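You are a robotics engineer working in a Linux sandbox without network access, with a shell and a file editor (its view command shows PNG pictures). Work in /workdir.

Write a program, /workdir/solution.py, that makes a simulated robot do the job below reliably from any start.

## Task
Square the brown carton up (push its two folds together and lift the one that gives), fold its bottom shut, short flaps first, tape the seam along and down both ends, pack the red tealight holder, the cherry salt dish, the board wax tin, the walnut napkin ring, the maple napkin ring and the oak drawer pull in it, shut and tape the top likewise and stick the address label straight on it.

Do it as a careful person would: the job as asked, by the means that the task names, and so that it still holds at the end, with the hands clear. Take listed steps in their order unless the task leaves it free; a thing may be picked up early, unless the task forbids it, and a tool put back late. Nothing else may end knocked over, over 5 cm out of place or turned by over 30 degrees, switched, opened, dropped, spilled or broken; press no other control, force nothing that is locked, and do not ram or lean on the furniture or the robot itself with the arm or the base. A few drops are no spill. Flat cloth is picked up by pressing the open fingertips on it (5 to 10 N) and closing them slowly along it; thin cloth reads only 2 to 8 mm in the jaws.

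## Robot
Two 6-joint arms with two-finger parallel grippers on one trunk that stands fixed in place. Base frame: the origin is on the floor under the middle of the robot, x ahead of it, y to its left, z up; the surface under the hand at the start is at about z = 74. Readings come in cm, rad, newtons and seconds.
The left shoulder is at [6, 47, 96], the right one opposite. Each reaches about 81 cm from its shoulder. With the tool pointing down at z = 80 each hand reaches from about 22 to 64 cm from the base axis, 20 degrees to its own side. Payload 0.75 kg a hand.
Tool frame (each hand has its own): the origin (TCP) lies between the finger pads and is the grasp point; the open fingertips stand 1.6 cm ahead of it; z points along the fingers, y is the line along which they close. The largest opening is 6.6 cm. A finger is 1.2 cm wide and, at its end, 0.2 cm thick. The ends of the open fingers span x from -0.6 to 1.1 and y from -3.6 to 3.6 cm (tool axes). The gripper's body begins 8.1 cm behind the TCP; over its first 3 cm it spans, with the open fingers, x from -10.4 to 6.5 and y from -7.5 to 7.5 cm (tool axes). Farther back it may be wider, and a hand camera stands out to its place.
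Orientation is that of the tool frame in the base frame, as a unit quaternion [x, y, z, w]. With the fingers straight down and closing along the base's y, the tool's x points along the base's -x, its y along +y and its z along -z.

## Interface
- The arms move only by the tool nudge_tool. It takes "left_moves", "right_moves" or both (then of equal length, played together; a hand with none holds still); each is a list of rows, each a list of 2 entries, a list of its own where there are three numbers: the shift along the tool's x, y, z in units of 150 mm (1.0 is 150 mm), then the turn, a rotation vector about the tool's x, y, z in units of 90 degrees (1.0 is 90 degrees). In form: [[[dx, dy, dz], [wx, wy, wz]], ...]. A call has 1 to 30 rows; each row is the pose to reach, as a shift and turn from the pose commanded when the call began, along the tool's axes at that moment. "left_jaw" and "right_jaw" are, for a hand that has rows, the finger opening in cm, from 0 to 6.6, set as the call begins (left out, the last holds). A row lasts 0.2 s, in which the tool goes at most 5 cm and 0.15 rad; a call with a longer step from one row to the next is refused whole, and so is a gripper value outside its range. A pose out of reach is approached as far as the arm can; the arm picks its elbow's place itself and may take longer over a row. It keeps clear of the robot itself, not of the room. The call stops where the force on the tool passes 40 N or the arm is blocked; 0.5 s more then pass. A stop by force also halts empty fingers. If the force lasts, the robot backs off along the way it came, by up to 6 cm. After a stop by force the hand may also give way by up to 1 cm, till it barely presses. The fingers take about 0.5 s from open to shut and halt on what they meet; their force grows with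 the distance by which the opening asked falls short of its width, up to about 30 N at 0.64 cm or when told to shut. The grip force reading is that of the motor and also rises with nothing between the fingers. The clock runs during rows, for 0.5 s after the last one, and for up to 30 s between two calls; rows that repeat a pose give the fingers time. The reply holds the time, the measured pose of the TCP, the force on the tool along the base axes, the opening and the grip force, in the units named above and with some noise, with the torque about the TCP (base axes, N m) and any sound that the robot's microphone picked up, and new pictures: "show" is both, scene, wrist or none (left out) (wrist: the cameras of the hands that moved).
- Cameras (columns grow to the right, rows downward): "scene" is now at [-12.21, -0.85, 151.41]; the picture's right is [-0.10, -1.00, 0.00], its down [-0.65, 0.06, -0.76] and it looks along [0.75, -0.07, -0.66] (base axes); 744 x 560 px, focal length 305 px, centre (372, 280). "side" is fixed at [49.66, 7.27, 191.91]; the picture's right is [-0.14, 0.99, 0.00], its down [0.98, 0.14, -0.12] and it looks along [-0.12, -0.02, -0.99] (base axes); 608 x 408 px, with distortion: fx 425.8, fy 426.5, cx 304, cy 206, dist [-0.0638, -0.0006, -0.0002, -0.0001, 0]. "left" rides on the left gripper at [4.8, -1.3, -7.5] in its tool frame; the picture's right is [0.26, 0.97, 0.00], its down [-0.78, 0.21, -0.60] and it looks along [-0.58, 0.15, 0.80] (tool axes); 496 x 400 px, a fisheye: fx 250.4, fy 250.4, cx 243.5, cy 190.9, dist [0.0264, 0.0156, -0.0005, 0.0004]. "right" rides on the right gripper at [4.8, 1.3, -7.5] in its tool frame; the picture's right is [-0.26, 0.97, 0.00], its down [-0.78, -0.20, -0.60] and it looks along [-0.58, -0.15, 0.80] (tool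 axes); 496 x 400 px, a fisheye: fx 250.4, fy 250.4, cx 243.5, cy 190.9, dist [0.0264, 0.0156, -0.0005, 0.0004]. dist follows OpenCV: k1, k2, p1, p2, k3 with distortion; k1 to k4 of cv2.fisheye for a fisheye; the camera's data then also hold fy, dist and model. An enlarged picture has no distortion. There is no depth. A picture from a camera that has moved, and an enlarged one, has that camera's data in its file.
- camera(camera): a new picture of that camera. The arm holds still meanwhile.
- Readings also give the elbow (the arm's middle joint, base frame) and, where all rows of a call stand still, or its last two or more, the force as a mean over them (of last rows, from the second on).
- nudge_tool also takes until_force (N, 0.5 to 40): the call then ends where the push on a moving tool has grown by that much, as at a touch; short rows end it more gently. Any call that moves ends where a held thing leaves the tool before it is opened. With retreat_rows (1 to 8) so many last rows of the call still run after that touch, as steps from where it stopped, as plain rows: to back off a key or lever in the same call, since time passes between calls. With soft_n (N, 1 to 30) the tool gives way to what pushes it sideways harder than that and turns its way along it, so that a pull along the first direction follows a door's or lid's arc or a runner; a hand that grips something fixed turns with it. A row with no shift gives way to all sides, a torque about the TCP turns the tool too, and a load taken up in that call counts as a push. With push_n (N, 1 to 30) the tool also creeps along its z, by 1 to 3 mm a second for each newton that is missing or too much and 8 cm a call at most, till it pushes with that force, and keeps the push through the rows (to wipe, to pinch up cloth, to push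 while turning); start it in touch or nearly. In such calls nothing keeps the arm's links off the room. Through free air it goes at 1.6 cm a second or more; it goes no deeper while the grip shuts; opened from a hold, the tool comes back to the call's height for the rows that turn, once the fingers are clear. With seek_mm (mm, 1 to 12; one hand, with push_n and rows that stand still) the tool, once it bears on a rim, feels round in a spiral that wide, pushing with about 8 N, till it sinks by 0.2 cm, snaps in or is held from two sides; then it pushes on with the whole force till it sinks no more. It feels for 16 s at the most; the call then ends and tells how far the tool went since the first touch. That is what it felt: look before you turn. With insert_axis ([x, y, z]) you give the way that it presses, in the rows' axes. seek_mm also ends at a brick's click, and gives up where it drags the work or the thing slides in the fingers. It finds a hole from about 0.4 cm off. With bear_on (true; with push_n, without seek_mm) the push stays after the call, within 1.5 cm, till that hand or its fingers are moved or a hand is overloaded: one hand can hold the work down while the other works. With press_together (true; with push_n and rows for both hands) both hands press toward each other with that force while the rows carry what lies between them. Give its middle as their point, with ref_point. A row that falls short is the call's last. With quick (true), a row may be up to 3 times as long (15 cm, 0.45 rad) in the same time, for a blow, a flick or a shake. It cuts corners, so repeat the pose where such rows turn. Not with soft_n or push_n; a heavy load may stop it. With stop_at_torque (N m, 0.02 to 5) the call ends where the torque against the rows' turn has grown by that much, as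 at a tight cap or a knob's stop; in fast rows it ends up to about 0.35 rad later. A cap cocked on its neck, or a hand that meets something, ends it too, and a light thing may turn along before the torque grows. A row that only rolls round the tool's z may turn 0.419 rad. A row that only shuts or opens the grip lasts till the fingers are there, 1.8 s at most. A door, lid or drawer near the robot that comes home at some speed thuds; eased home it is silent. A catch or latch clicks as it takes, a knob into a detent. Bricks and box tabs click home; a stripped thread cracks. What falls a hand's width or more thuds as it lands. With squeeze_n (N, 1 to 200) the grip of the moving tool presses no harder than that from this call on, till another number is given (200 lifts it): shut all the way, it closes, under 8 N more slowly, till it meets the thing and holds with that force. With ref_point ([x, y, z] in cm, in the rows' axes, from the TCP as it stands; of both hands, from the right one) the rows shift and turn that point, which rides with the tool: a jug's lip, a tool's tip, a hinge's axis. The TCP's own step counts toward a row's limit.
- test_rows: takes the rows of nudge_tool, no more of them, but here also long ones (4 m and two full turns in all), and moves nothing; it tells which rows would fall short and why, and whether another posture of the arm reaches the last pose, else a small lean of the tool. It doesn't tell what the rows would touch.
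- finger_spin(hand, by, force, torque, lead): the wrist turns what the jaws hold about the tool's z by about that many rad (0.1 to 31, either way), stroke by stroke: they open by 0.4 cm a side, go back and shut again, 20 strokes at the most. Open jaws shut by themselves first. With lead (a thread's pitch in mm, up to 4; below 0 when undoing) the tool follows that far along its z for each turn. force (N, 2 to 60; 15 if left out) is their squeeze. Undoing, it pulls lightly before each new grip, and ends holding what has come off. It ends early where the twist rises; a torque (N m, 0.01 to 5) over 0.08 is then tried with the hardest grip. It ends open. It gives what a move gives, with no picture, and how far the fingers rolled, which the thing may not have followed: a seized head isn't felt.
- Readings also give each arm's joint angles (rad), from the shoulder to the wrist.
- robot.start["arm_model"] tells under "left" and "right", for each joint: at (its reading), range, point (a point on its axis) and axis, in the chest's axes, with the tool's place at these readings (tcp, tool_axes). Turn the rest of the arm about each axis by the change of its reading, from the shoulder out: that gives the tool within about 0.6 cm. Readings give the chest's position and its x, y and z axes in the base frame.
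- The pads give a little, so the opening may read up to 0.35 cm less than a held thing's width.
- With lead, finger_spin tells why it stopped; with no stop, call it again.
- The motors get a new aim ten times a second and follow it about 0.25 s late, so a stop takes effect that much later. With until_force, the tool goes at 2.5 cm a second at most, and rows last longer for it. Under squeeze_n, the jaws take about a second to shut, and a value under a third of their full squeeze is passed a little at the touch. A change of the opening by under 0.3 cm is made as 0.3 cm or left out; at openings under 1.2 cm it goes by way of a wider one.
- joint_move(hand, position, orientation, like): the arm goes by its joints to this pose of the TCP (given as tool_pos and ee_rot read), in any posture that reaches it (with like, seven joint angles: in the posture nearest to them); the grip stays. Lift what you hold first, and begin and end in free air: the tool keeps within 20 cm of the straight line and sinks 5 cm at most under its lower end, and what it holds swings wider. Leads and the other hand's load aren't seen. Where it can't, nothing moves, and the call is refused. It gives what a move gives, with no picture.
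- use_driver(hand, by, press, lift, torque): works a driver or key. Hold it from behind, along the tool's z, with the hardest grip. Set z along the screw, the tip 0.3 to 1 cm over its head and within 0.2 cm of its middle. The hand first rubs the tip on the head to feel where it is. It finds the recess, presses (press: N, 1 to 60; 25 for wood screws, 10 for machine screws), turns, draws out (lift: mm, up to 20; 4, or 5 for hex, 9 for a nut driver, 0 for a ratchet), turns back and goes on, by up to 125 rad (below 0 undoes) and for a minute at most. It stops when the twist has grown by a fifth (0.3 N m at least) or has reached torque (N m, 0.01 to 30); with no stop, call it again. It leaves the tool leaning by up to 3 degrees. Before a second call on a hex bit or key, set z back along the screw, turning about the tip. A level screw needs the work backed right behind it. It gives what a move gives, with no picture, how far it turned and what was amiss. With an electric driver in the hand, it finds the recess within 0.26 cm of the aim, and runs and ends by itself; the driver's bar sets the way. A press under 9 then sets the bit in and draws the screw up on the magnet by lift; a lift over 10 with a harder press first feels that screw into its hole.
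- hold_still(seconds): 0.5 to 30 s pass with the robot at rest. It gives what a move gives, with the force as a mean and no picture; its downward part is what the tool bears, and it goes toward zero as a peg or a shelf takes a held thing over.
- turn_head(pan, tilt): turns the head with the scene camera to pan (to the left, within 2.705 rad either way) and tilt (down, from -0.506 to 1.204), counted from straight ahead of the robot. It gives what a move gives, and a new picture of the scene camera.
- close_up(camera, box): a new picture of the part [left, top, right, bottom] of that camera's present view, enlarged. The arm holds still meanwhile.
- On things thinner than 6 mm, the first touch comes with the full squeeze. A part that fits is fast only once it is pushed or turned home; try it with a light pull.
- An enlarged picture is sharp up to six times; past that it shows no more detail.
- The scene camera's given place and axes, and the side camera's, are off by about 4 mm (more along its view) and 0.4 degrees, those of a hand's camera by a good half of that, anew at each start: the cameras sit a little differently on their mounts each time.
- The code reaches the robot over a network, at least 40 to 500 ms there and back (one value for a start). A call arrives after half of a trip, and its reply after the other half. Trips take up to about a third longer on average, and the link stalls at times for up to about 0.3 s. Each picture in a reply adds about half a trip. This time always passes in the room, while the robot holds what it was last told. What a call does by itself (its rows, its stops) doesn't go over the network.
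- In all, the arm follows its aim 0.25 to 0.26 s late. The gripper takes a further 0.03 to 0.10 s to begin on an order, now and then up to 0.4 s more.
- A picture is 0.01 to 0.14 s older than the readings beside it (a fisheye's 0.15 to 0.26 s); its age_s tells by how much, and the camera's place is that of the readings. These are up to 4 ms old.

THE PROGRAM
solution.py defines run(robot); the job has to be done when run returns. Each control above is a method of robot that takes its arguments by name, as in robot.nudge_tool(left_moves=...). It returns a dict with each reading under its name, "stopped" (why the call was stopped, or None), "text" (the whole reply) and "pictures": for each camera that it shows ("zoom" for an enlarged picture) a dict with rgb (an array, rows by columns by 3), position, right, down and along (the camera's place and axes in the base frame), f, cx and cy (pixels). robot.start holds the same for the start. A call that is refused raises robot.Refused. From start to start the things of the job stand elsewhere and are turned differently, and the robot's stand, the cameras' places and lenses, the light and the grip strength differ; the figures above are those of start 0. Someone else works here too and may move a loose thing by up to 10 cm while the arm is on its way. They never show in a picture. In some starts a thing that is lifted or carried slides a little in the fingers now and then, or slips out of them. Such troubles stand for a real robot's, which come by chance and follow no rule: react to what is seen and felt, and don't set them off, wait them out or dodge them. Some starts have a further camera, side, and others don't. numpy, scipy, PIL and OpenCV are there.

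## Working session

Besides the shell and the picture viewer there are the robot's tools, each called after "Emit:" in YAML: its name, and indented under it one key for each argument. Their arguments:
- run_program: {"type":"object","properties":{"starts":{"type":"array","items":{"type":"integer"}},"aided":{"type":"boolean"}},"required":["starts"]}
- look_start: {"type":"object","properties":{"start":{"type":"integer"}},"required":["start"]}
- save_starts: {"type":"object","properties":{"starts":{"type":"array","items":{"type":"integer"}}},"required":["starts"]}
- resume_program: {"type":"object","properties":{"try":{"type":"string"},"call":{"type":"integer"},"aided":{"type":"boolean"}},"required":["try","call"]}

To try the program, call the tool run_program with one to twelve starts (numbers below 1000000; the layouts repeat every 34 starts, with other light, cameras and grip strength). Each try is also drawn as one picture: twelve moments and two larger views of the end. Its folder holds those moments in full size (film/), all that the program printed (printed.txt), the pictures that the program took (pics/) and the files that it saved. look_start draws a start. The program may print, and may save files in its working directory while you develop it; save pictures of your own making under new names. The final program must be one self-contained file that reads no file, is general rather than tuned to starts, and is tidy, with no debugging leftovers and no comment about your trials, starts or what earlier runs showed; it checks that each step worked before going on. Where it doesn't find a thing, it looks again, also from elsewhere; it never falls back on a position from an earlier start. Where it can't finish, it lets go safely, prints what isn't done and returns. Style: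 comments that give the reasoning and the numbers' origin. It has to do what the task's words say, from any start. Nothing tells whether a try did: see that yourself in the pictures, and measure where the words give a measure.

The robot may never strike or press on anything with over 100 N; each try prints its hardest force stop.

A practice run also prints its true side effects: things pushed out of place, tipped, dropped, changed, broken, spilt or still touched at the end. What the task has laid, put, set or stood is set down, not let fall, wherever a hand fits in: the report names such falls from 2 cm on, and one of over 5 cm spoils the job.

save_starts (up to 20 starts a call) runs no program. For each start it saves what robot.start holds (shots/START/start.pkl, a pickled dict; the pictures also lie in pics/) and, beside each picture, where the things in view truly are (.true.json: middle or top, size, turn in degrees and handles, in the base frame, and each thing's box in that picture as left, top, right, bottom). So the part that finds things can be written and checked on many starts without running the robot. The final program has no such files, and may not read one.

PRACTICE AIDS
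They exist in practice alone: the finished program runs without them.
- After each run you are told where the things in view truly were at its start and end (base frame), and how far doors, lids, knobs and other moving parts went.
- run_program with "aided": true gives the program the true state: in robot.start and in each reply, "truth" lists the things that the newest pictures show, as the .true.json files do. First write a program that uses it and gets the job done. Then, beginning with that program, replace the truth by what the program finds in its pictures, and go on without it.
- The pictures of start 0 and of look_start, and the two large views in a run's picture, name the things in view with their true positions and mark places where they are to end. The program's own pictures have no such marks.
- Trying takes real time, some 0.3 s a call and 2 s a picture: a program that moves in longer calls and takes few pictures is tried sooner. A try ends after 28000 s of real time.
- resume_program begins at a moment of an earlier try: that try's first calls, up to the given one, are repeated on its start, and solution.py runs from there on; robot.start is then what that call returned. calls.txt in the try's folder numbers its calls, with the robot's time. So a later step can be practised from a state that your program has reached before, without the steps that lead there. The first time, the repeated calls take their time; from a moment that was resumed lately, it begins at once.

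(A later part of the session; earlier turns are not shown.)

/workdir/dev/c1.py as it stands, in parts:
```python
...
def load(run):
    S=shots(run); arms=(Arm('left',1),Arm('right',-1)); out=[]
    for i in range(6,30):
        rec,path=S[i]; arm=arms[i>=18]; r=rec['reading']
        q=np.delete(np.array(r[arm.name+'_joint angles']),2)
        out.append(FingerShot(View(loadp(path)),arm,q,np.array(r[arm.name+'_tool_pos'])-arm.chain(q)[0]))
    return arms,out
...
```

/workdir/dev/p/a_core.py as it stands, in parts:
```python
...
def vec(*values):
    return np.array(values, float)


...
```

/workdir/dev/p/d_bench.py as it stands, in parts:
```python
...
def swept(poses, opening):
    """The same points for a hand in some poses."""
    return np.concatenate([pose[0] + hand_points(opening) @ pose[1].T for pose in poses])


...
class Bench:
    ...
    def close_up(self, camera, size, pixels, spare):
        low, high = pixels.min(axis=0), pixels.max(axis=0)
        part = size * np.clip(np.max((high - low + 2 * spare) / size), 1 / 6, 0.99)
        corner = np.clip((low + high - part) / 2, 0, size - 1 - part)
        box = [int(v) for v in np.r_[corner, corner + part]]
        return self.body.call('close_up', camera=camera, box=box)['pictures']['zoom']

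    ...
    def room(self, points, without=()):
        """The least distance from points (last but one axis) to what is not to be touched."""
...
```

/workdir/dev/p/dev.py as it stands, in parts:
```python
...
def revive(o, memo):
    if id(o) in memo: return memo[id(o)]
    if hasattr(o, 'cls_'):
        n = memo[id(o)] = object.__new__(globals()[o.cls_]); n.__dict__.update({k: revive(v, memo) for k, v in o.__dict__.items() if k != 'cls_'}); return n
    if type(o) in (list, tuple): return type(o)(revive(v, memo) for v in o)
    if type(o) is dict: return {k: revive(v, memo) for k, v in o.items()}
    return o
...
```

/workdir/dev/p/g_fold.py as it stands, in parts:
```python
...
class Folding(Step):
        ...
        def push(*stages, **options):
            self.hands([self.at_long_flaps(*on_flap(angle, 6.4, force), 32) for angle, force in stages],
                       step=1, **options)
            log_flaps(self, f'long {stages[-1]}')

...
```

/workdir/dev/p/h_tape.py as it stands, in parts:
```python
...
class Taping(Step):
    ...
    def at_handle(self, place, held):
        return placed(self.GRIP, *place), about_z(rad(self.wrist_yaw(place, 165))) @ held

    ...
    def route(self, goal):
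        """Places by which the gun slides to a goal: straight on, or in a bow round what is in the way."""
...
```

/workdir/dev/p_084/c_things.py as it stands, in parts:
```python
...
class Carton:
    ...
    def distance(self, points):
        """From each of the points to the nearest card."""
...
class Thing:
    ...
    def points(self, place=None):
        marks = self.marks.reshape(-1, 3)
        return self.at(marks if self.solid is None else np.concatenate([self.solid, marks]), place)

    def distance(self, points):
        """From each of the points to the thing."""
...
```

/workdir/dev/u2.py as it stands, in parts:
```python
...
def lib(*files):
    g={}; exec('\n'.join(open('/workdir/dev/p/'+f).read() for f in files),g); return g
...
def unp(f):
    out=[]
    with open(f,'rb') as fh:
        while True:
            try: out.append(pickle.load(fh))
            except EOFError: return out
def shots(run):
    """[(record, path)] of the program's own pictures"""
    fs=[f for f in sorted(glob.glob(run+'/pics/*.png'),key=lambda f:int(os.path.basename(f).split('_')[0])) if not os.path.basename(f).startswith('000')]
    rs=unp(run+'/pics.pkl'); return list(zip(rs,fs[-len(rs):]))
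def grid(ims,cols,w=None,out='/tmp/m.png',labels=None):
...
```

```bash
cd /workdir; for s in 15 16 26 29 13 25 3 18 20 23; do echo "#### $s"; sed -n '/DROP\|held thing\|gun has/,$p' runs/085_start$s/log.txt | grep -E "DROP|TRUTH|RETRY|BACK|spot tape|CRASH|slid|stopped" | awk '{if($0!=p)print; p=$0}' | sed -E 's/: r lag.*//; s/  spot tape gun/ sp/' | cut -c1-130 | head -22; done
```

```text
#### 15
DROP 0.35
 sp 3.0 [ 50.6 -33.4 141.1] 0.03
 sp 12.0 [ 57.7 -33.5 156. ] 0.81
   TRUTH None
 sp 3.0 [ 57.7 -33.5 155.9] 0.81
   TRUTH ([61.5, -33.9, 76.9], 155.0, 0, [[70.7, -36.2, 76.9]])
  [214] gun slid [ 47.4 -38.4 345.5] [43.4, -37.7, 76.9]
 sp 3.0 [ 47.  -37.9 346.4] 0.83
   TRUTH ([43.4, -37.7, 76.9], -14.0, 0, [[33.9, -37.1, 76.9]])
BACK 216 C 35.7,-1.2,13.1 y-33 t90 w88
 sp 3.0 [ 47.  -37.9 346.2] 0.84
   TRUTH ([43.4, -37.7, 76.9], -14.0, 0, [[33.9, -37.1, 76.9]])
 sp 3.0 [ 47.  -37.8 346.4] 0.67
   TRUTH ([43.4, -37.7, 76.9], -14.0, 0, [[33.9, -37.1, 76.9]])
DROP 0.8
 sp 3.0 [ 41.2 -26.  139.5] 0.04
 sp 12.0 [ 55.2 -31.9 140.8] 0.76
   TRUTH ([58.6, -33.2, 76.9], 140.0, 0, [[67.0, -37.8, 76.9]])
 sp 3.0 [ 55.1 -31.9 140.6] 0.78
   TRUTH ([58.6, -33.2, 76.9], 140.0, 0, [[67.0, -37.8, 76.9]])
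  [243] gun slid [ 47.4 -38.4 345.5] [43.8, -37.8, 76.9]
 sp 3.0 [ 47.4 -38.  346.4] 0.84
#### 16
DROP 0.35
 sp 3.0 [ 46.7 -32.4 147.1] 0.03
 sp 12.0 [ 59.  -42.  159.8] 0.10
 sp 26.0 [ 58.1 -41.5 161.5] 0.11
 sp 12.0 [ 58.  -34.3 176.8] 0.05
   TRUTH ([50.2, -34.5, 82.7], 175.0, 90, [[55.1, -35.0, 90.8]])
RETRY [202] the tape gun can't be seen ['return_gun', 'slide_home', 'spot', 'spot']
#### 26
DROP 0.35
 sp 3.0 [ 59.3 -30.7 155. ] 0.00
 sp 12.0 [ 61.4 -34.4 167.1] 0.05
 sp 26.0 [ 76.  -36.1  10.1] 0.08
 sp 12.0 [ 62.6 -22.7 130.1] 0.00
   TRUTH None
RETRY [207] the tape gun can't be seen ['return_gun', 'slide_home', 'spot', 'spot']
#### 29
DROP 0.35
 sp 3.0 [ 46.2 -43.6  84. ] 0.00
 sp 12.0 [ 60.4 -45.9 198.8] 0.05
 sp 26.0 [ 72.3 -40.3 122. ] 0.63
   TRUTH None
RETRY [204] the right hand can't reach [ 78. -47.  90.] ['return_gun', 'slide_home', 'slide_gun', 'grip_gun', 'fly']
#### 13
  [167] stopped: stopped in row 12 (right hand): the held thing left the tool; the commanded pose is now the measured one
 sp 3.0 [ 57.6 -35.1 238.2] 0.04
 sp 12.0 [ 45.7 -44.3 240. ] 0.21
 sp 26.0 [ 46.6 -44.1 242.5] 0.23
 sp 12.0 [ 53.7 -19.6  63. ] 0.07
RETRY [177] the tape gun can't be seen ['g', 'seal', 'run', 'return_gun', 'slide_home']
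 sp 3.0 [ 57.6 -35.2 238.4] 0.04
 sp 12.0 [ 45.7 -44.2 240. ] 0.22
 sp 26.0 [ 46.1 -44.1 240.9] 0.23
 sp 12.0 [ 53.3 -19.6  63.8] 0.06
RETRY [201] the tape gun can't be seen ['g', 'seal', 'run', 'spot']
 sp 3.0 [ 57.6 -35.2 238.4] 0.04
 sp 12.0 [ 45.7 -44.3 240. ] 0.22
 sp 26.0 [ 46.6 -44.  242. ] 0.24
 sp 12.0 [ 53.7 -19.7  62.5] 0.07
RETRY [226] the tape gun can't be seen ['g', 'seal', 'run', 'spot']
 sp 3.0 [ 57.6 -35.1 238.2] 0.04
 sp 12.0 [ 47.5 -42.7 242.9] 0.21
 sp 26.0 [ 46.6 -44.1 242.2] 0.24
 sp 12.0 [ 53.4 -19.8  63.5] 0.06
 sp 3.0 [ 57.6 -35.1 238. ] 0.04
 sp 12.0 [ 47.5 -42.7 242.8] 0.22
#### 25
DROP 0.35
 sp 3.0 [ 51.7 -31.8 133. ] 0.02
 sp 12.0 [ 62.1 -44.7  94.9] 0.09
 sp 26.0 [ 63.2 -43.3  89.8] 0.10
 sp 12.0 [ 46.3 -40.6 157.1] 0.00
   TRUTH ([55.0, -39.2, 78.9], 164.0, 90, [[64.0, -41.7, 77.2]])
RETRY [200] the tape gun can't be seen ['return_gun', 'slide_home', 'spot', 'spot']
#### 3
DROP 0.35
 sp 3.0 [ 47.9 -31.1 198. ] 0.04
 sp 12.0 [ 60.1 -26.  151.9] 0.72
   TRUTH None
 sp 3.0 [ 60.  -26.1 152. ] 0.71
   TRUTH ([63.3, -27.1, 76.9], 152.0, 0, [[72.3, -30.0, 76.9]])
  [221] gun slid [ 45.8 -28.3 356.8] [41.6, -29.2, 76.9]
 sp 3.0 [ 45.6 -28.2  -3. ] 0.88
   TRUTH ([41.6, -29.2, 76.9], -3.0, 0, [[32.1, -30.4, 76.9]])
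BACK 223 C 35.0,-1.7,13.1 y-30 t90 w90
 sp 3.0 [ 45.6 -28.2  -3. ] 0.88
   TRUTH ([41.6, -29.2, 76.9], -3.0, 0, [[32.1, -30.4, 76.9]])
 sp 3.0 [ 45.6 -28.2  -3. ] 0.70
   TRUTH ([41.6, -29.2, 76.9], -3.0, 0, [[32.1, -30.4, 76.9]])
DROP 0.8
 sp 3.0 [ 44.5 -25.4  83. ] 0.01
 sp 12.0 [ 38.3 -36.2 162.6] 0.07
 sp 26.0 [ 58.6 -45.5 354. ] 0.13
 sp 12.0 [ 34.1 -35.3 164.5] 0.05
   TRUTH ([49.6, -40.5, 76.8], 166.0, 176, [[58.2, -44.5, 76.2]])
RETRY [245] the tape gun can't be seen ['return_gun', 'slide_home', 'spot', 'spot']
#### 18
DROP 0.35
 sp 3.0 [ 47.  -34.4 204.4] 0.05
 sp 12.0 [ 58.  -28.5 132.8] 0.75
   TRUTH None
 sp 3.0 [ 58.  -28.5 132.9] 0.75
   TRUTH ([61.6, -30.4, 76.9], 133.0, 0, [[69.2, -36.1, 76.9]])
  [218] gun slid [ 46.7 -32.5 343.2] [43.3, -31.9, 76.9]
 sp 3.0 [ 46.6 -32.2 344.1] 0.87
   TRUTH ([43.3, -31.9, 76.9], -16.0, 0, [[33.8, -31.0, 76.9]])
BACK 220 C 35.6,-0.8,13.1 y-29 t90 w91
 sp 3.0 [ 46.6 -32.2 344. ] 0.87
   TRUTH ([43.3, -31.9, 76.9], -16.0, 0, [[33.8, -31.0, 76.9]])
 sp 3.0 [ 46.6 -32.2 344. ] 0.58
   TRUTH ([43.3, -31.9, 76.9], -16.0, 0, [[33.8, -31.0, 76.9]])
DROP 0.8
 sp 3.0 [ 44.1 -24.6  62.9] 0.02
 sp 12.0 [ 42.2 -36.8  80.8] 0.09
 sp 26.0 [ 42.2 -36.7  92. ] 0.14
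 sp 12.0 [ 41.3 -36.1  85.5] 0.03
   TRUTH ([45.8, -38.1, 76.7], 166.0, 176, [[54.5, -42.0, 76.1]])
RETRY [242] the tape gun can't be seen ['return_gun', 'slide_home', 'spot', 'spot']
#### 20
  [141] stopped: stopped in row 9 (right hand): the held thing left the tool; the commanded pose is now the measured one
 sp 3.0 [ 56.7 -48.6 295.9] 0.05
 sp 12.0 [ 48.  -38.7 329.8] 0.85
 sp 3.0 [ 48.1 -38.7 329.9] 0.76
  [156] gun slid [ 47.8 -41.9   0.1] [44.1, -42.9, 76.9]
 sp 3.0 [ 47.8 -41.8   0.2] 0.86
RETRY [158] stopped in row 9 (right hand): the held thing left the tool; the commanded pose is now the measured one ['g', 'seal', 
 sp 3.0 [ 47.8 -41.8   0.1] 0.85
 sp 3.0 [ 47.8 -41.8   0.1] 0.84
  [184] gun slid [ 48.8 -41.8 -23.9] [45.1, -41.0, 76.9]
 sp 3.0 [ 48.9 -41.3 337.5] 0.63
 sp 3.0 [ 50.  -42.2 338. ] 0.82
   TRUTH ([46.1, -41.9, 76.9], -22.0, 0, [[36.8, -40.0, 76.9]])
 sp 3.0 [ 49.9 -42.1 338. ] 0.66
   TRUTH ([46.1, -41.9, 76.9], -22.0, 0, [[36.8, -40.0, 76.9]])
DROP 0.35
 sp 3.0 [ 53.4 -42.7 146. ] 0.53
   TRUTH ([56.8, -44.1, 76.9], 146.0, 0, [[65.5, -48.0, 76.9]])
 sp 3.0 [ 53.4 -42.7 146. ] 0.75
   TRUTH ([56.8, -44.1, 76.9], 146.0, 0, [[65.5, -48.0, 76.9]])
  [255] stopped: stopped in row 24 (right hand): the arm was blocked; the commanded pose is now the measured one
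RETRY [257] stopped in row 24 (right hand): the arm was blocked; the commanded pose is now the measured one ['return_gun', 'slide_
#### 23
DROP 0.35
 sp 3.0 [ 51.7 -38.2 191.5] 0.57
   TRUTH ([55.0, -36.4, 76.9], -169.0, 0, [[63.8, -32.9, 76.9]])
 sp 3.0 [ 51.7 -38.2 191.6] 0.66
   TRUTH ([55.0, -36.4, 76.9], -169.0, 0, [[63.8, -32.9, 76.9]])
  [218] gun slid [ 49.2 -37.  342.5] [44.9, -36.2, 76.9]
 sp 3.0 [ 48.9 -36.5 343.9] 0.83
   TRUTH ([44.9, -36.2, 76.9], -16.0, 0, [[35.5, -35.3, 76.9]])
BACK 220 C 34.8,-1.3,13.1 y-30 t90 w90
 sp 3.0 [ 48.9 -36.5 343.9] 0.83
   TRUTH ([44.9, -36.2, 76.9], -16.0, 0, [[35.5, -35.3, 76.9]])
 sp 3.0 [ 48.9 -36.5 343.8] 0.58
   TRUTH ([44.9, -36.2, 76.9], -16.0, 0, [[35.5, -35.3, 76.9]])
DROP 0.8
 sp 3.0 [ 45.  -22.5 127.6] 0.04
 sp 12.0 [ 50.5 -26.8 129.2] 0.66
   TRUTH ([53.4, -28.9, 76.9], 129.0, 0, [[60.6, -35.0, 76.9]])
 sp 3.0 [ 50.6 -26.9 129. ] 0.65
   TRUTH ([53.4, -28.9, 76.9], 129.0, 0, [[60.6, -35.0, 76.9]])
  [246] gun slid [ 49.2 -37.  342.5] [45.1, -36.3, 76.9]
 sp 3.0 [ 49.  -36.6 343.5] 0.83
   TRUTH ([45.1, -36.3, 76.9], -16.0, 0, [[35.7, -35.4, 76.9]])
```

```bash
cd /workdir
python3 - <<'E'
import sys; sys.path.insert(0,'dev')
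from u2 import *
ims=[];L=[]
for s in (3,18,13,25,16,26,29,20):
    r=f'runs/085_start{s}'; sh=shots(r)
    c=[(rec,f) for rec,f in sh[-6:] if Image.open(f).size[0]>700]
    rec,f=c[-1] if s in (26,29,20) else c[-2]
    ims.append(f); L.append(f'{s} {rec["n"]} {os.path.basename(f)}')
grid(ims,3,520,labels=L)
E
```

```text
(no output)
```

View /tmp/m.png

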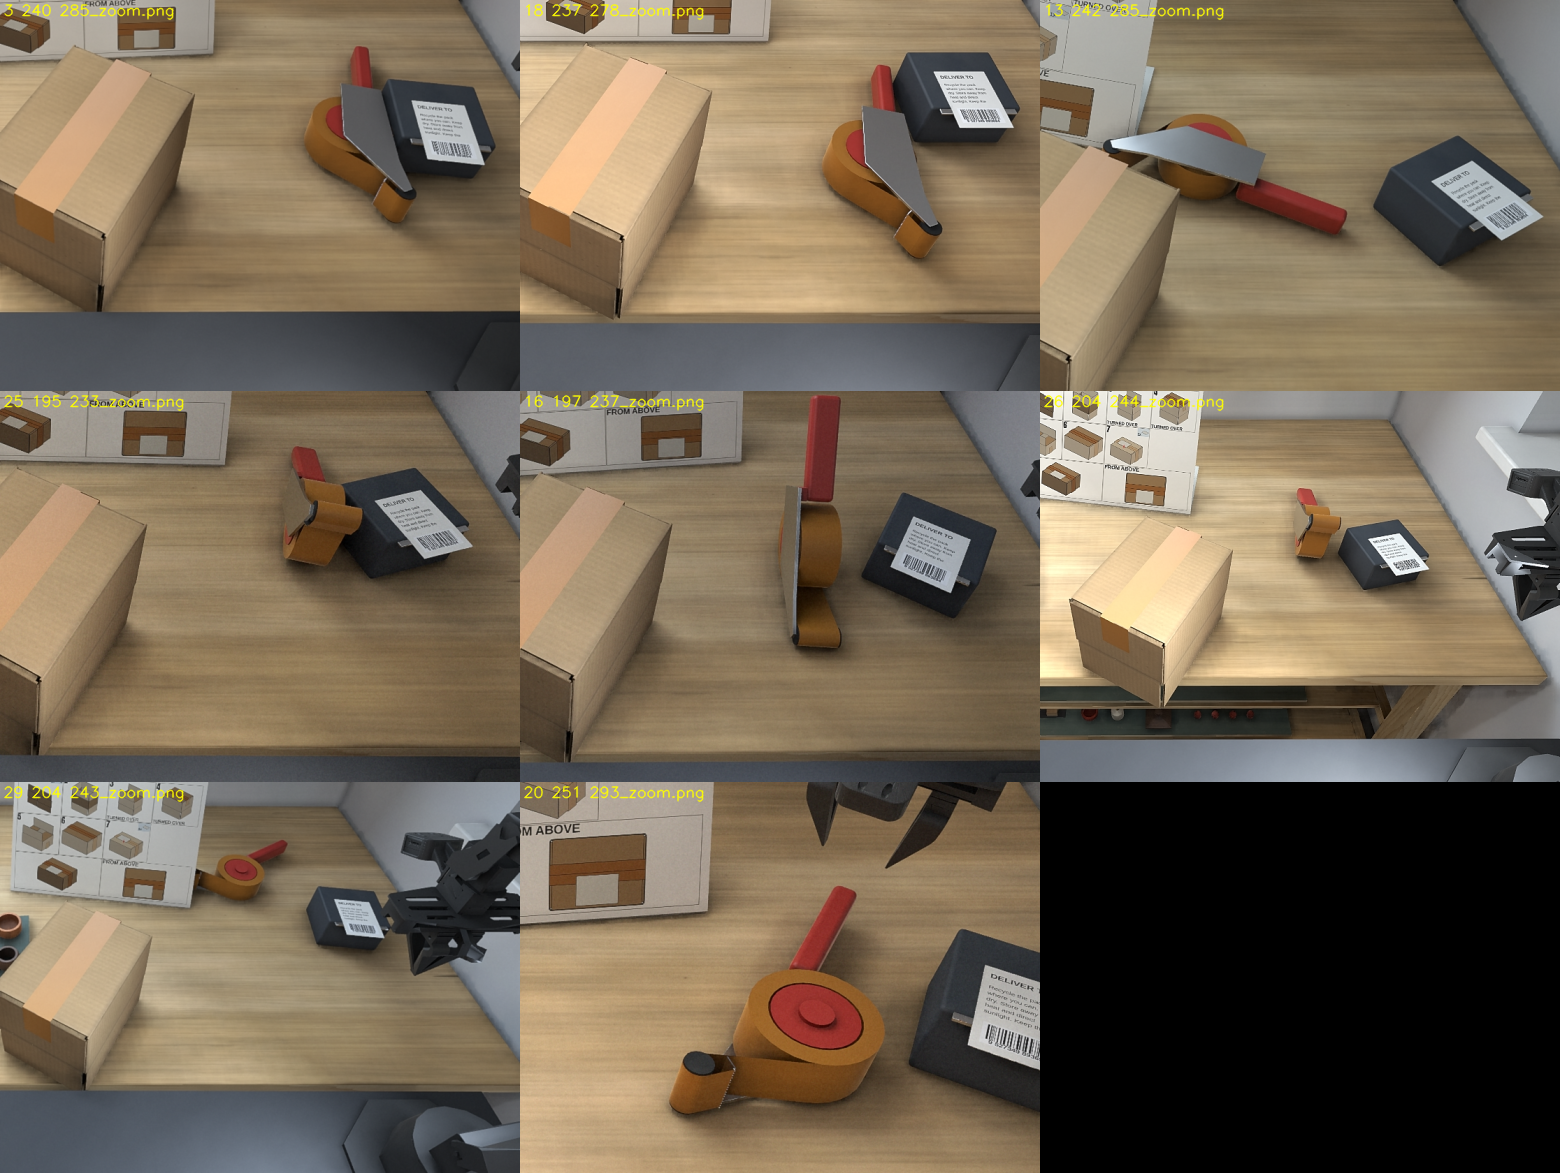

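```bash
cd /workdir; grep -E "stands|gun \[" runs/085_start13/log.txt | cut -c1-150; python3 - <<'E'
import sys; sys.path.insert(0,'dev')
from u2 import *
g=lib('a_core.py')
for r,ns in (('085_start13',(165,166,167,168)),('085_start20',(141,)),('084_start19',(128,160)),('084_start12',(150,)),('084_start25',(358,))):
    for m in unp(f'runs/{r}/moves.pkl'):
        if m['n'] in ns:
            rows=m['rows']; rd=m['reading']; print(r,m['n'],len(rows),list(rows[0]),rd['right_tool_pos'],rd['right_gripper_width'],rd['right_grasp_force'],rd['time'])
            if 'right' in rows[0]: print('   z',[round(float(x['right'][1][0][2]),1) for x in rows[:20]])
E
cat > dev/p/x8.py <<'E'
def run(robot):
    print(robot.start['text'][:900])
    for i in range(2):
        r = robot.close_up(camera='scene', box=[372, 150, 620, 337])
        print([(t['centre'], t['yaw'], t['tilt'], t['handles']) for t in r['truth'] if 'gun' in t['name']])
        robot.hold_still(seconds=2)
E
cd dev/p; ./mk x8.py
```

```text
  gun [ 47.  -26.6 353.8] [0 0 0]
  [136] stands: roller 34.7,-15.0,-8.7 rigid 35.5,-16.8,-8.9 p70 lean 15 lag 0.1,-0.0,0.2 w 2.16 M 0.11 H -2.8,-0.3,-2.5  f90 b90 C 35.1,-0.9,13.1 y-3
085_start13 165 14 ['left'] [11.61, -10.67, 119.89] 2.18 33.0 373.7
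085_start13 166 25 ['right'] [52.29, -32.78, 108.71] 2.18 32.5 379.5
   z [119.7, 119.2, 118.7, 118.3, 117.8, 117.3, 116.9, 116.4, 116.0, 115.5, 115.0, 114.6, 114.1, 113.6, 113.2, 112.7, 112.2, 111.8, 111.3, 110.8]
085_start13 167 34 ['right'] [47.89, -27.4, 97.46] 0.0 25.8 383.2
   z [107.0, 105.5, 104.0, 102.5, 101.9, 101.3, 100.6, 99.9, 99.1, 98.3, 97.4, 96.5, 95.6, 94.6, 93.5, 92.5, 91.4, 90.2, 89.1, 88.3]
085_start13 168 25 ['left', 'right'] [25.16, -43.64, 104.41] 0.0 25.2 389.1
   z [97.7, 98.1, 98.5, 98.9, 99.3, 99.6, 99.9, 100.2, 100.5, 100.7, 101.0, 101.2, 101.4, 101.6, 101.8, 102.0, 102.3, 102.5, 102.7, 102.9]
085_start20 141 31 ['right'] [41.47, -36.65, 83.14] 0.0 14.8 267.7
   z [76.3, 77.2, 78.1, 79.0, 79.9, 80.8, 81.7, 82.6, 83.4, 84.2, 85.1, 85.9, 86.7, 87.5, 88.3, 89.1, 90.2, 91.4, 92.5, 93.5]
084_start19 128 31 ['right'] [45.97, -36.39, 82.4] 0.0 24.8 245.8
   z [76.3, 77.2, 78.1, 79.0, 79.9, 80.8, 81.7, 82.6, 83.4, 84.2, 85.1, 85.9, 86.7, 87.5, 88.3, 89.1, 90.2, 91.4, 92.5, 93.5]
084_start19 160 19 ['right'] [40.53, -22.2, 116.2] 0.0 26.3 319.2
   z [103.6, 104.6, 105.7, 106.7, 107.8, 108.9, 109.9, 111.0, 112.0, 113.1, 114.2, 115.2, 116.3, 116.3, 116.3, 116.3, 116.2, 116.2, 116.2]
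084_start12 150 19 ['right'] [47.84, -34.13, 110.82] 0.0 17.8 343.4
   z [103.6, 104.6, 105.7, 106.7, 107.8, 108.9, 109.9, 111.0, 112.0, 113.1, 114.2, 115.2, 116.3, 116.3, 116.3, 116.3, 116.2, 116.2, 116.2]
084_start25 358 24 ['right'] [39.5, -26.3, 111.29] 0.0 17.3 778.6
   z [112.2, 112.1, 111.9, 111.8, 111.6, 111.4, 111.3, 111.1, 110.9, 110.8, 110.6, 110.5, 110.3, 110.1, 110.0, 109.8, 109.6, 109.5, 109.3, 109.2]
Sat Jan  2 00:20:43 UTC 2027
```

Emit:
resume_program:
  try: "085_start13"
  call: 167
  aided: true

```text
start 13: the program ran to its end; ended at 390 s after 4 calls; force stops 0; side effects: none; picture: runs/086_start13/film.png
truly, at the start (base frame, cm): brown carton middle [36.6, 7.7, 74.2], turned -88.0 degrees; red tealight holder middle [53.0, 33.0, 76.9], turned -141.0 degrees; brown carton inside top [32.2, 7.5, 82.3], turned -88.0 degrees; cherry salt dish middle [35.2, 41.0, 76.7], turned -141.0 degrees; board wax tin middle [46.1, 27.5, 76.3], turned -141.0 degrees; walnut napkin ring middle [42.1, 46.5, 76.7], turned -141.0 degrees; maple napkin ring middle [40.7, 34.2, 76.7], turned -141.0 degrees; oak drawer pull middle [47.5, 39.8, 76.9], turned -141.0 degrees; address label middle [48.2, -51.4, 81.5], turned -61.0 degrees; brown carton front bottom flap middle [27.5, 7.4, 74.2], turned to 0.0 degrees (shut 90.0, open 0.0); brown carton left bottom flap middle [27.8, 10.4, 74.8], turned to 0.0 degrees (shut 90.0, open 0.0); brown carton back bottom flap middle [28.1, -8.6, 75.1], turned to 0.0 degrees (shut 90.0, open 0.0); brown carton left wall middle [36.5, 10.7, 74.8], turned to 2.0 degrees (shut 90.0, open 0.0); brown carton back wall middle [37.2, -8.3, 75.1], turned to 178.0 degrees (shut 90.0, open 0.0); brown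 carton front top flap middle [45.7, 8.0, 74.2], turned to 0.0 degrees (shut 90.0, open 0.0); brown carton left top flap middle [45.3, 11.0, 74.8], turned to 0.0 degrees (shut 90.0, open 0.0)
truly, at the end (base frame, cm): brown carton middle [30.8, -7.7, 87.1], turned -31.0 degrees; red tealight holder middle [53.0, 33.0, 76.9], turned -141.0 degrees; brown carton inside top [35.0, -0.7, 91.6], turned -31.0 degrees; cherry salt dish middle [35.2, 41.0, 76.7], turned -141.0 degrees; board wax tin middle [46.1, 27.5, 76.3], turned -141.0 degrees; walnut napkin ring middle [42.1, 46.5, 76.7], turned -141.0 degrees; maple napkin ring middle [40.7, 34.2, 76.7], turned -141.0 degrees; oak drawer pull middle [47.5, 39.8, 76.9], turned -141.0 degrees; address label middle [48.2, -51.4, 81.5], turned -61.0 degrees; brown carton right wall middle [44.7, -6.5, 87.1], turned to 88.6 degrees (shut 90.0, open 0.0); red tape gun middle [57.3, -23.5, 76.7], turned 65.0 degrees; brown carton right bottom flap middle [41.3, -4.4, 91.6], turned to 93.3 degrees (shut 90.0, open 0.0); brown carton front bottom flap middle [32.8, -4.2, 92.2], turned to 90.3 degrees (shut 90.0, open 0.0); brown carton right top flap middle [44.7, -6.5, 78.4], turned to -0.0 degrees (shut 90.0, open 0.0); label feeder middle [51.1, -49.8, 77.7], turned -61.0 degrees; brown carton back bottom flap middle [37.4, 2.7, 92.2], turned to 90.4 degrees (shut 90.0, open 0.0)
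truly, parts that move: brown carton front bottom flap turns from 90 (shut) to 0 (open) degrees: 0 at the start, -4.5 to 90.4 on the way, 90.3 at the end; brown carton left bottom flap turns from 90 (shut) to 0 (open) degrees: 0 at the start, 0 to 151.6 on the way, 91.2 at the end; brown carton back bottom flap turns from 90 (shut) to 0 (open) degrees: 0 at the start, -6.1 to 90.4 on the way, 90.4 at the end; brown carton left wall turns from 90 (shut) to 0 (open) degrees: 2 at the start, 2 to 135 on the way, 88.6 at the end; brown carton back wall turns from 90 (shut) to 0 (open) degrees: 178 at the start, 45 to 178 on the way, 91.4 at the end; brown carton front top flap turns from 90 (shut) to 0 (open) degrees: 0 at the start, 0 to 2.2 on the way, 1.3 at the end; brown carton left top flap turns from 90 (shut) to 0 (open) degrees: 0 at the start, 0 to 0 on the way, 0 at the end; brown carton back top flap turns from 90 (shut) to 0 (open) degrees: 0 at the start, 0 to 1.7 on the way, 1.3 at the end
time: 383.2
left_tool_pos: [25.29, 44.12, 103.76]
left_ee_rot: [-0.001, 1.0, -0.006, 0.01]
left_force: [1.9, -0.5, 0.1]
left_moment: [-0.01, 0.08, -0.02]
left_gripper_width: 0.0
left_grasp_force: 25.7
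left_joint angles: [0.14, -0.56, 0.0, 2.159, 0.01, 1.522, 0.14]
left_elbow: [-4.81, 48.51, 124.61]
right_tool_pos: [47.9, -27.39, 97.47]
right_ee_rot: [0.787, -0.471, -0.079, -0.392]
right_force: [0.4, 0.0, 0.8]
right_moment: [-0.07, -0.06, -0.03]
right_gripper_width: 0.0
right_grasp_force: 25.7
right_joint angles: [0.155, 0.162, 0.0, 1.878, 0.96, 0.902, -2.457]
right_elbow: [16.62, -45.31, 124.58]
right joints allow a turn about the tool's z of: [5.411, -0.524]
chest position: [-0.02, -0.01, 96.0]
chest axes: [[1.0, 0.0, 0.0], [0.0, 1.0, 0.0], [0.0, 0.0, 1.0]]
head pan, tilt: [-0.002, 0.801]
heard: thud
stopped in row 12 (right hand): the held thing left the tool; the commanded pose is now
[([57.2, -23.4, 76.7], 65.0, 176, [[51.7, -31.2, 76.1]])]
[([57.3, -23.5, 76.7], 65.0, 176, [[51.8, -31.2, 76.1]])]
```

```bash
cd /workdir; cat dev/p/b_sight.py | sed -n 1,75p; python3 - <<'E'
import sys; sys.path.insert(0,'dev')
from u2 import *
g=lib(*sorted(f for f in os.listdir('dev/p') if f[1]=='_' and f.endswith('.py')),'dev.py'); globals().update(g)
r='runs/085_start20'
raw,n,seen=pickle.load(open(r+'/ck_tape1.pkl','rb')); B=revive(raw,{}); t=Taping(B)
B.gun.place=vec(53.4,-42.7,146); print(B.label.place,B.back,B.front)
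for p in t.route(vec(47.8,-41.9,0)): print(p.round(1), B.room(B.gun.points(p),without=[B.gun]).round(1), B.label.distance(B.gun.points(p)).min().round(1), B.label.distance(swept([t.at_handle(p,t.SLIDING)],2.2)).min().round(1))
m=[m for m in unp(r+'/moves.pkl') if m['n']==255][0]
print(m['reading']['right_tool_pos'],m['reading']['right_force'],m['reading']['right_joint angles'],len(m['rows']))
for i in range(0,len(m['rows']),6): print(i,m['rows'][i]['right'][1][0].round(1),m['rows'][i]['right'][2].round(2))
E
sed -n 250,258p runs/085_start20/calls.txt; grep -A3 "\[251\]\|\[255\]" runs/085_start20/log.txt | cut -c1-220
```

```text
# ---------------------------------------------------------------------------------------------
# Pictures
# ---------------------------------------------------------------------------------------------

class View:
    """A picture without distortion, and the camera that took it."""

    def __init__(self, picture, mount=np.zeros(6)):
        self.rgb = np.asarray(picture['rgb'], np.float32)
        self.size = vec(*self.rgb.shape[1::-1])
        self.f, self.centre = picture['f'], vec(picture['cx'], picture['cy'])
        self.given = vec(*picture['position']), np.array(
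            [picture['right'], picture['down'], picture['along']], float)
        self.tinted = None
        self.remount(mount)

    def remount(self, mount):
        """Corrects the camera by a shift and a rotation vector in its own axes."""
        position, axes = self.given
        self.position, self.axes = position + mount[:3] @ axes, spin(mount[3:]).T @ axes

    def carried(self, read, true):
        """Moves the camera along with a hand, from that hand's read pose to its true one."""
        R = true[1] @ read[1].T
        self.position, self.axes = true[0] + R @ (self.position - read[0]), self.axes @ R.T
        return self

    def project(self, points):
        local = (np.asarray(points, float) - self.position) @ self.axes.T
        return self.centre + self.f * local[..., :2] / local[..., 2:]

    def rays(self, pixels):
        flat = (np.asarray(pixels, float) - self.centre) / self.f
        return flat @ self.axes[:2] + self.axes[2]

    def onto(self, pixels, z):
        """Where these pixels lie if they show something at that height."""
        rays = self.rays(pixels)
        return self.position + rays * (z - self.position[2]) / rays[..., 2:]

    def scale(self, point):
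        """Pixels to the cm at a point."""
        return self.f / ((point - self.position) @ self.axes[2])

    def tints(self):
        """Each pixel's tint (see Thing). Most of a picture of the work top is wood or card."""
        if self.tinted is None:
            tone = np.log(blurred(self.rgb, 1.0) + 10)
            tone = np.dstack([tone[..., 0] - tone[..., 1], tone[..., 2] - tone[..., 1], tone[..., 1]])
            wooden = (tone[..., 0] > 0.03) & (tone[..., 0] < 0.3) & (tone[..., 1] < -0.12)
            self.tinted = tone - np.median(tone[wooden] if wooden.any() else tone[0], axis=0)
        return self.tinted

    def shows(self, pixels, margin=2):
        return np.all((pixels >= margin) & (pixels <= self.size - 1 - margin), axis=-1)


def sample(image, pixels):
    """The image's values at any array of (column, row)."""
    pixels = np.asarray(pixels, np.float32)
    flat = pixels.reshape(-1, 2)
    padded = np.resize(flat, (len(flat) // 512 + 1, 512, 2))  # remap wants a modest 2-D map
    values = cv2.remap(image, padded, None, cv2.INTER_LINEAR, borderMode=cv2.BORDER_REPLICATE)
    return values.reshape(-1, *image.shape[2:])[:len(flat)].reshape(
        pixels.shape[:-1] + image.shape[2:])


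def blurred(image, sigma):
    return cv2.GaussianBlur(image, (0, 0), sigma)


def peaks(strength, steps):
    """For each row: the step of its highest value, refined by a parabola, and that value."""
[ 51.05 -57.98 331.38] 69.0 23.25
[ 53.4 -42.7 146. ] 3.1 3.1 3.3
[ 52.2 -41.8 132.1] 3.5 3.5 2.2
[ 51.  -41.  118.4] 0.0 0.0 1.3
[ 49.9 -40.2 105. ] 0.0 0.0 0.0
[ 48.9 -39.5  92.2] 0.0 0.0 0.3
[ 48.1 -39.   80. ] 0.0 0.0 0.0
[ 47.4 -38.6  68.6] 1.6 1.6 0.0
[ 46.8 -38.3  58. ] 5.6 5.6 2.2
[ 46.4 -38.3  48.2] 6.8 6.8 2.3
[ 46.2 -38.4  39.4] 6.9 6.9 2.6
[ 46.2 -38.7  31.3] 6.7 6.7 3.5
[ 46.3 -39.1  24.1] 6.2 6.2 4.4
[ 46.6 -39.7  17.4] 5.7 5.7 5.1
[ 46.9 -40.4  11.3] 4.9 4.9 5.6
[ 47.3 -41.1   5.6] 4.1 4.1 5.5
[ 47.8 -41.9  -0. ] 3.2 3.2 4.7
[52.64, -45.38, 76.91] [-4.9, 0.8, -2.1] [0.033, 0.653, 0.0, 1.62, 0.007, 0.829, -1.738] 59
0 [ 62.  -45.9  76.3] [ 0.01  0.98  0.99  0.    1.17 -2.55]
6 [ 59.7 -47.4  76.3] [-0.01  0.89  1.17  0.    1.08 -2.25]
12 [ 56.8 -48.4  76.3] [-0.03  0.79  1.36  0.    0.98 -1.96]
18 [ 53.5 -48.8  76.3] [-0.04  0.7   1.54  0.    0.89 -1.67]
24 [ 49.7 -48.3  76.3] [-0.04  0.61  1.74  0.    0.79 -1.32]
30 [ 46.1 -47.1  76.3] [-0.01  0.53  1.9   0.    0.71 -0.96]
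36 [ 43.4 -45.7  76.3] [ 0.03  0.47  2.01  0.    0.65 -0.63]
42 [ 41.4 -44.   76.3] [ 0.08  0.43  2.09  0.    0.61 -0.28]
48 [ 40.4 -42.5  76.3] [0.12 0.41 2.13 0.   0.59 0.06]
54 [ 40.3 -41.5  76.3] [0.15 0.41 2.12 0.   0.6  0.35]
250 515.1 s nudge_tool
251 515.2 s close_up
252 516.1 s nudge_tool
253 518.7 s nudge_tool
254 520.7 s nudge_tool
255 526.1 s nudge_tool
256 527.5 s nudge_tool
257 529.5 s nudge_tool
258 531.1 s nudge_tool
  [255] stopped: stopped in row 24 (right hand): the arm was blocked; the commanded pose is now the measured one
RETRY [257] stopped in row 24 (right hand): the arm was blocked; the commanded pose is now the measured one ['return_gun', 'slide_home', 'slide_gun', 'go', 'move']
[257] x | l tip=24.8,44.1,102.3 e=-0.0,0.0,-0.0 F=0,-0,1 w=0.0 | r tip=53.1,-45.2,90.3 e=0.3,-0.1,1.0 F=-0,-0,-2 w=5.04
C 35.0,-1.4,13.1 y-29 t90 w90 b l90 rnan fnan bnan
```

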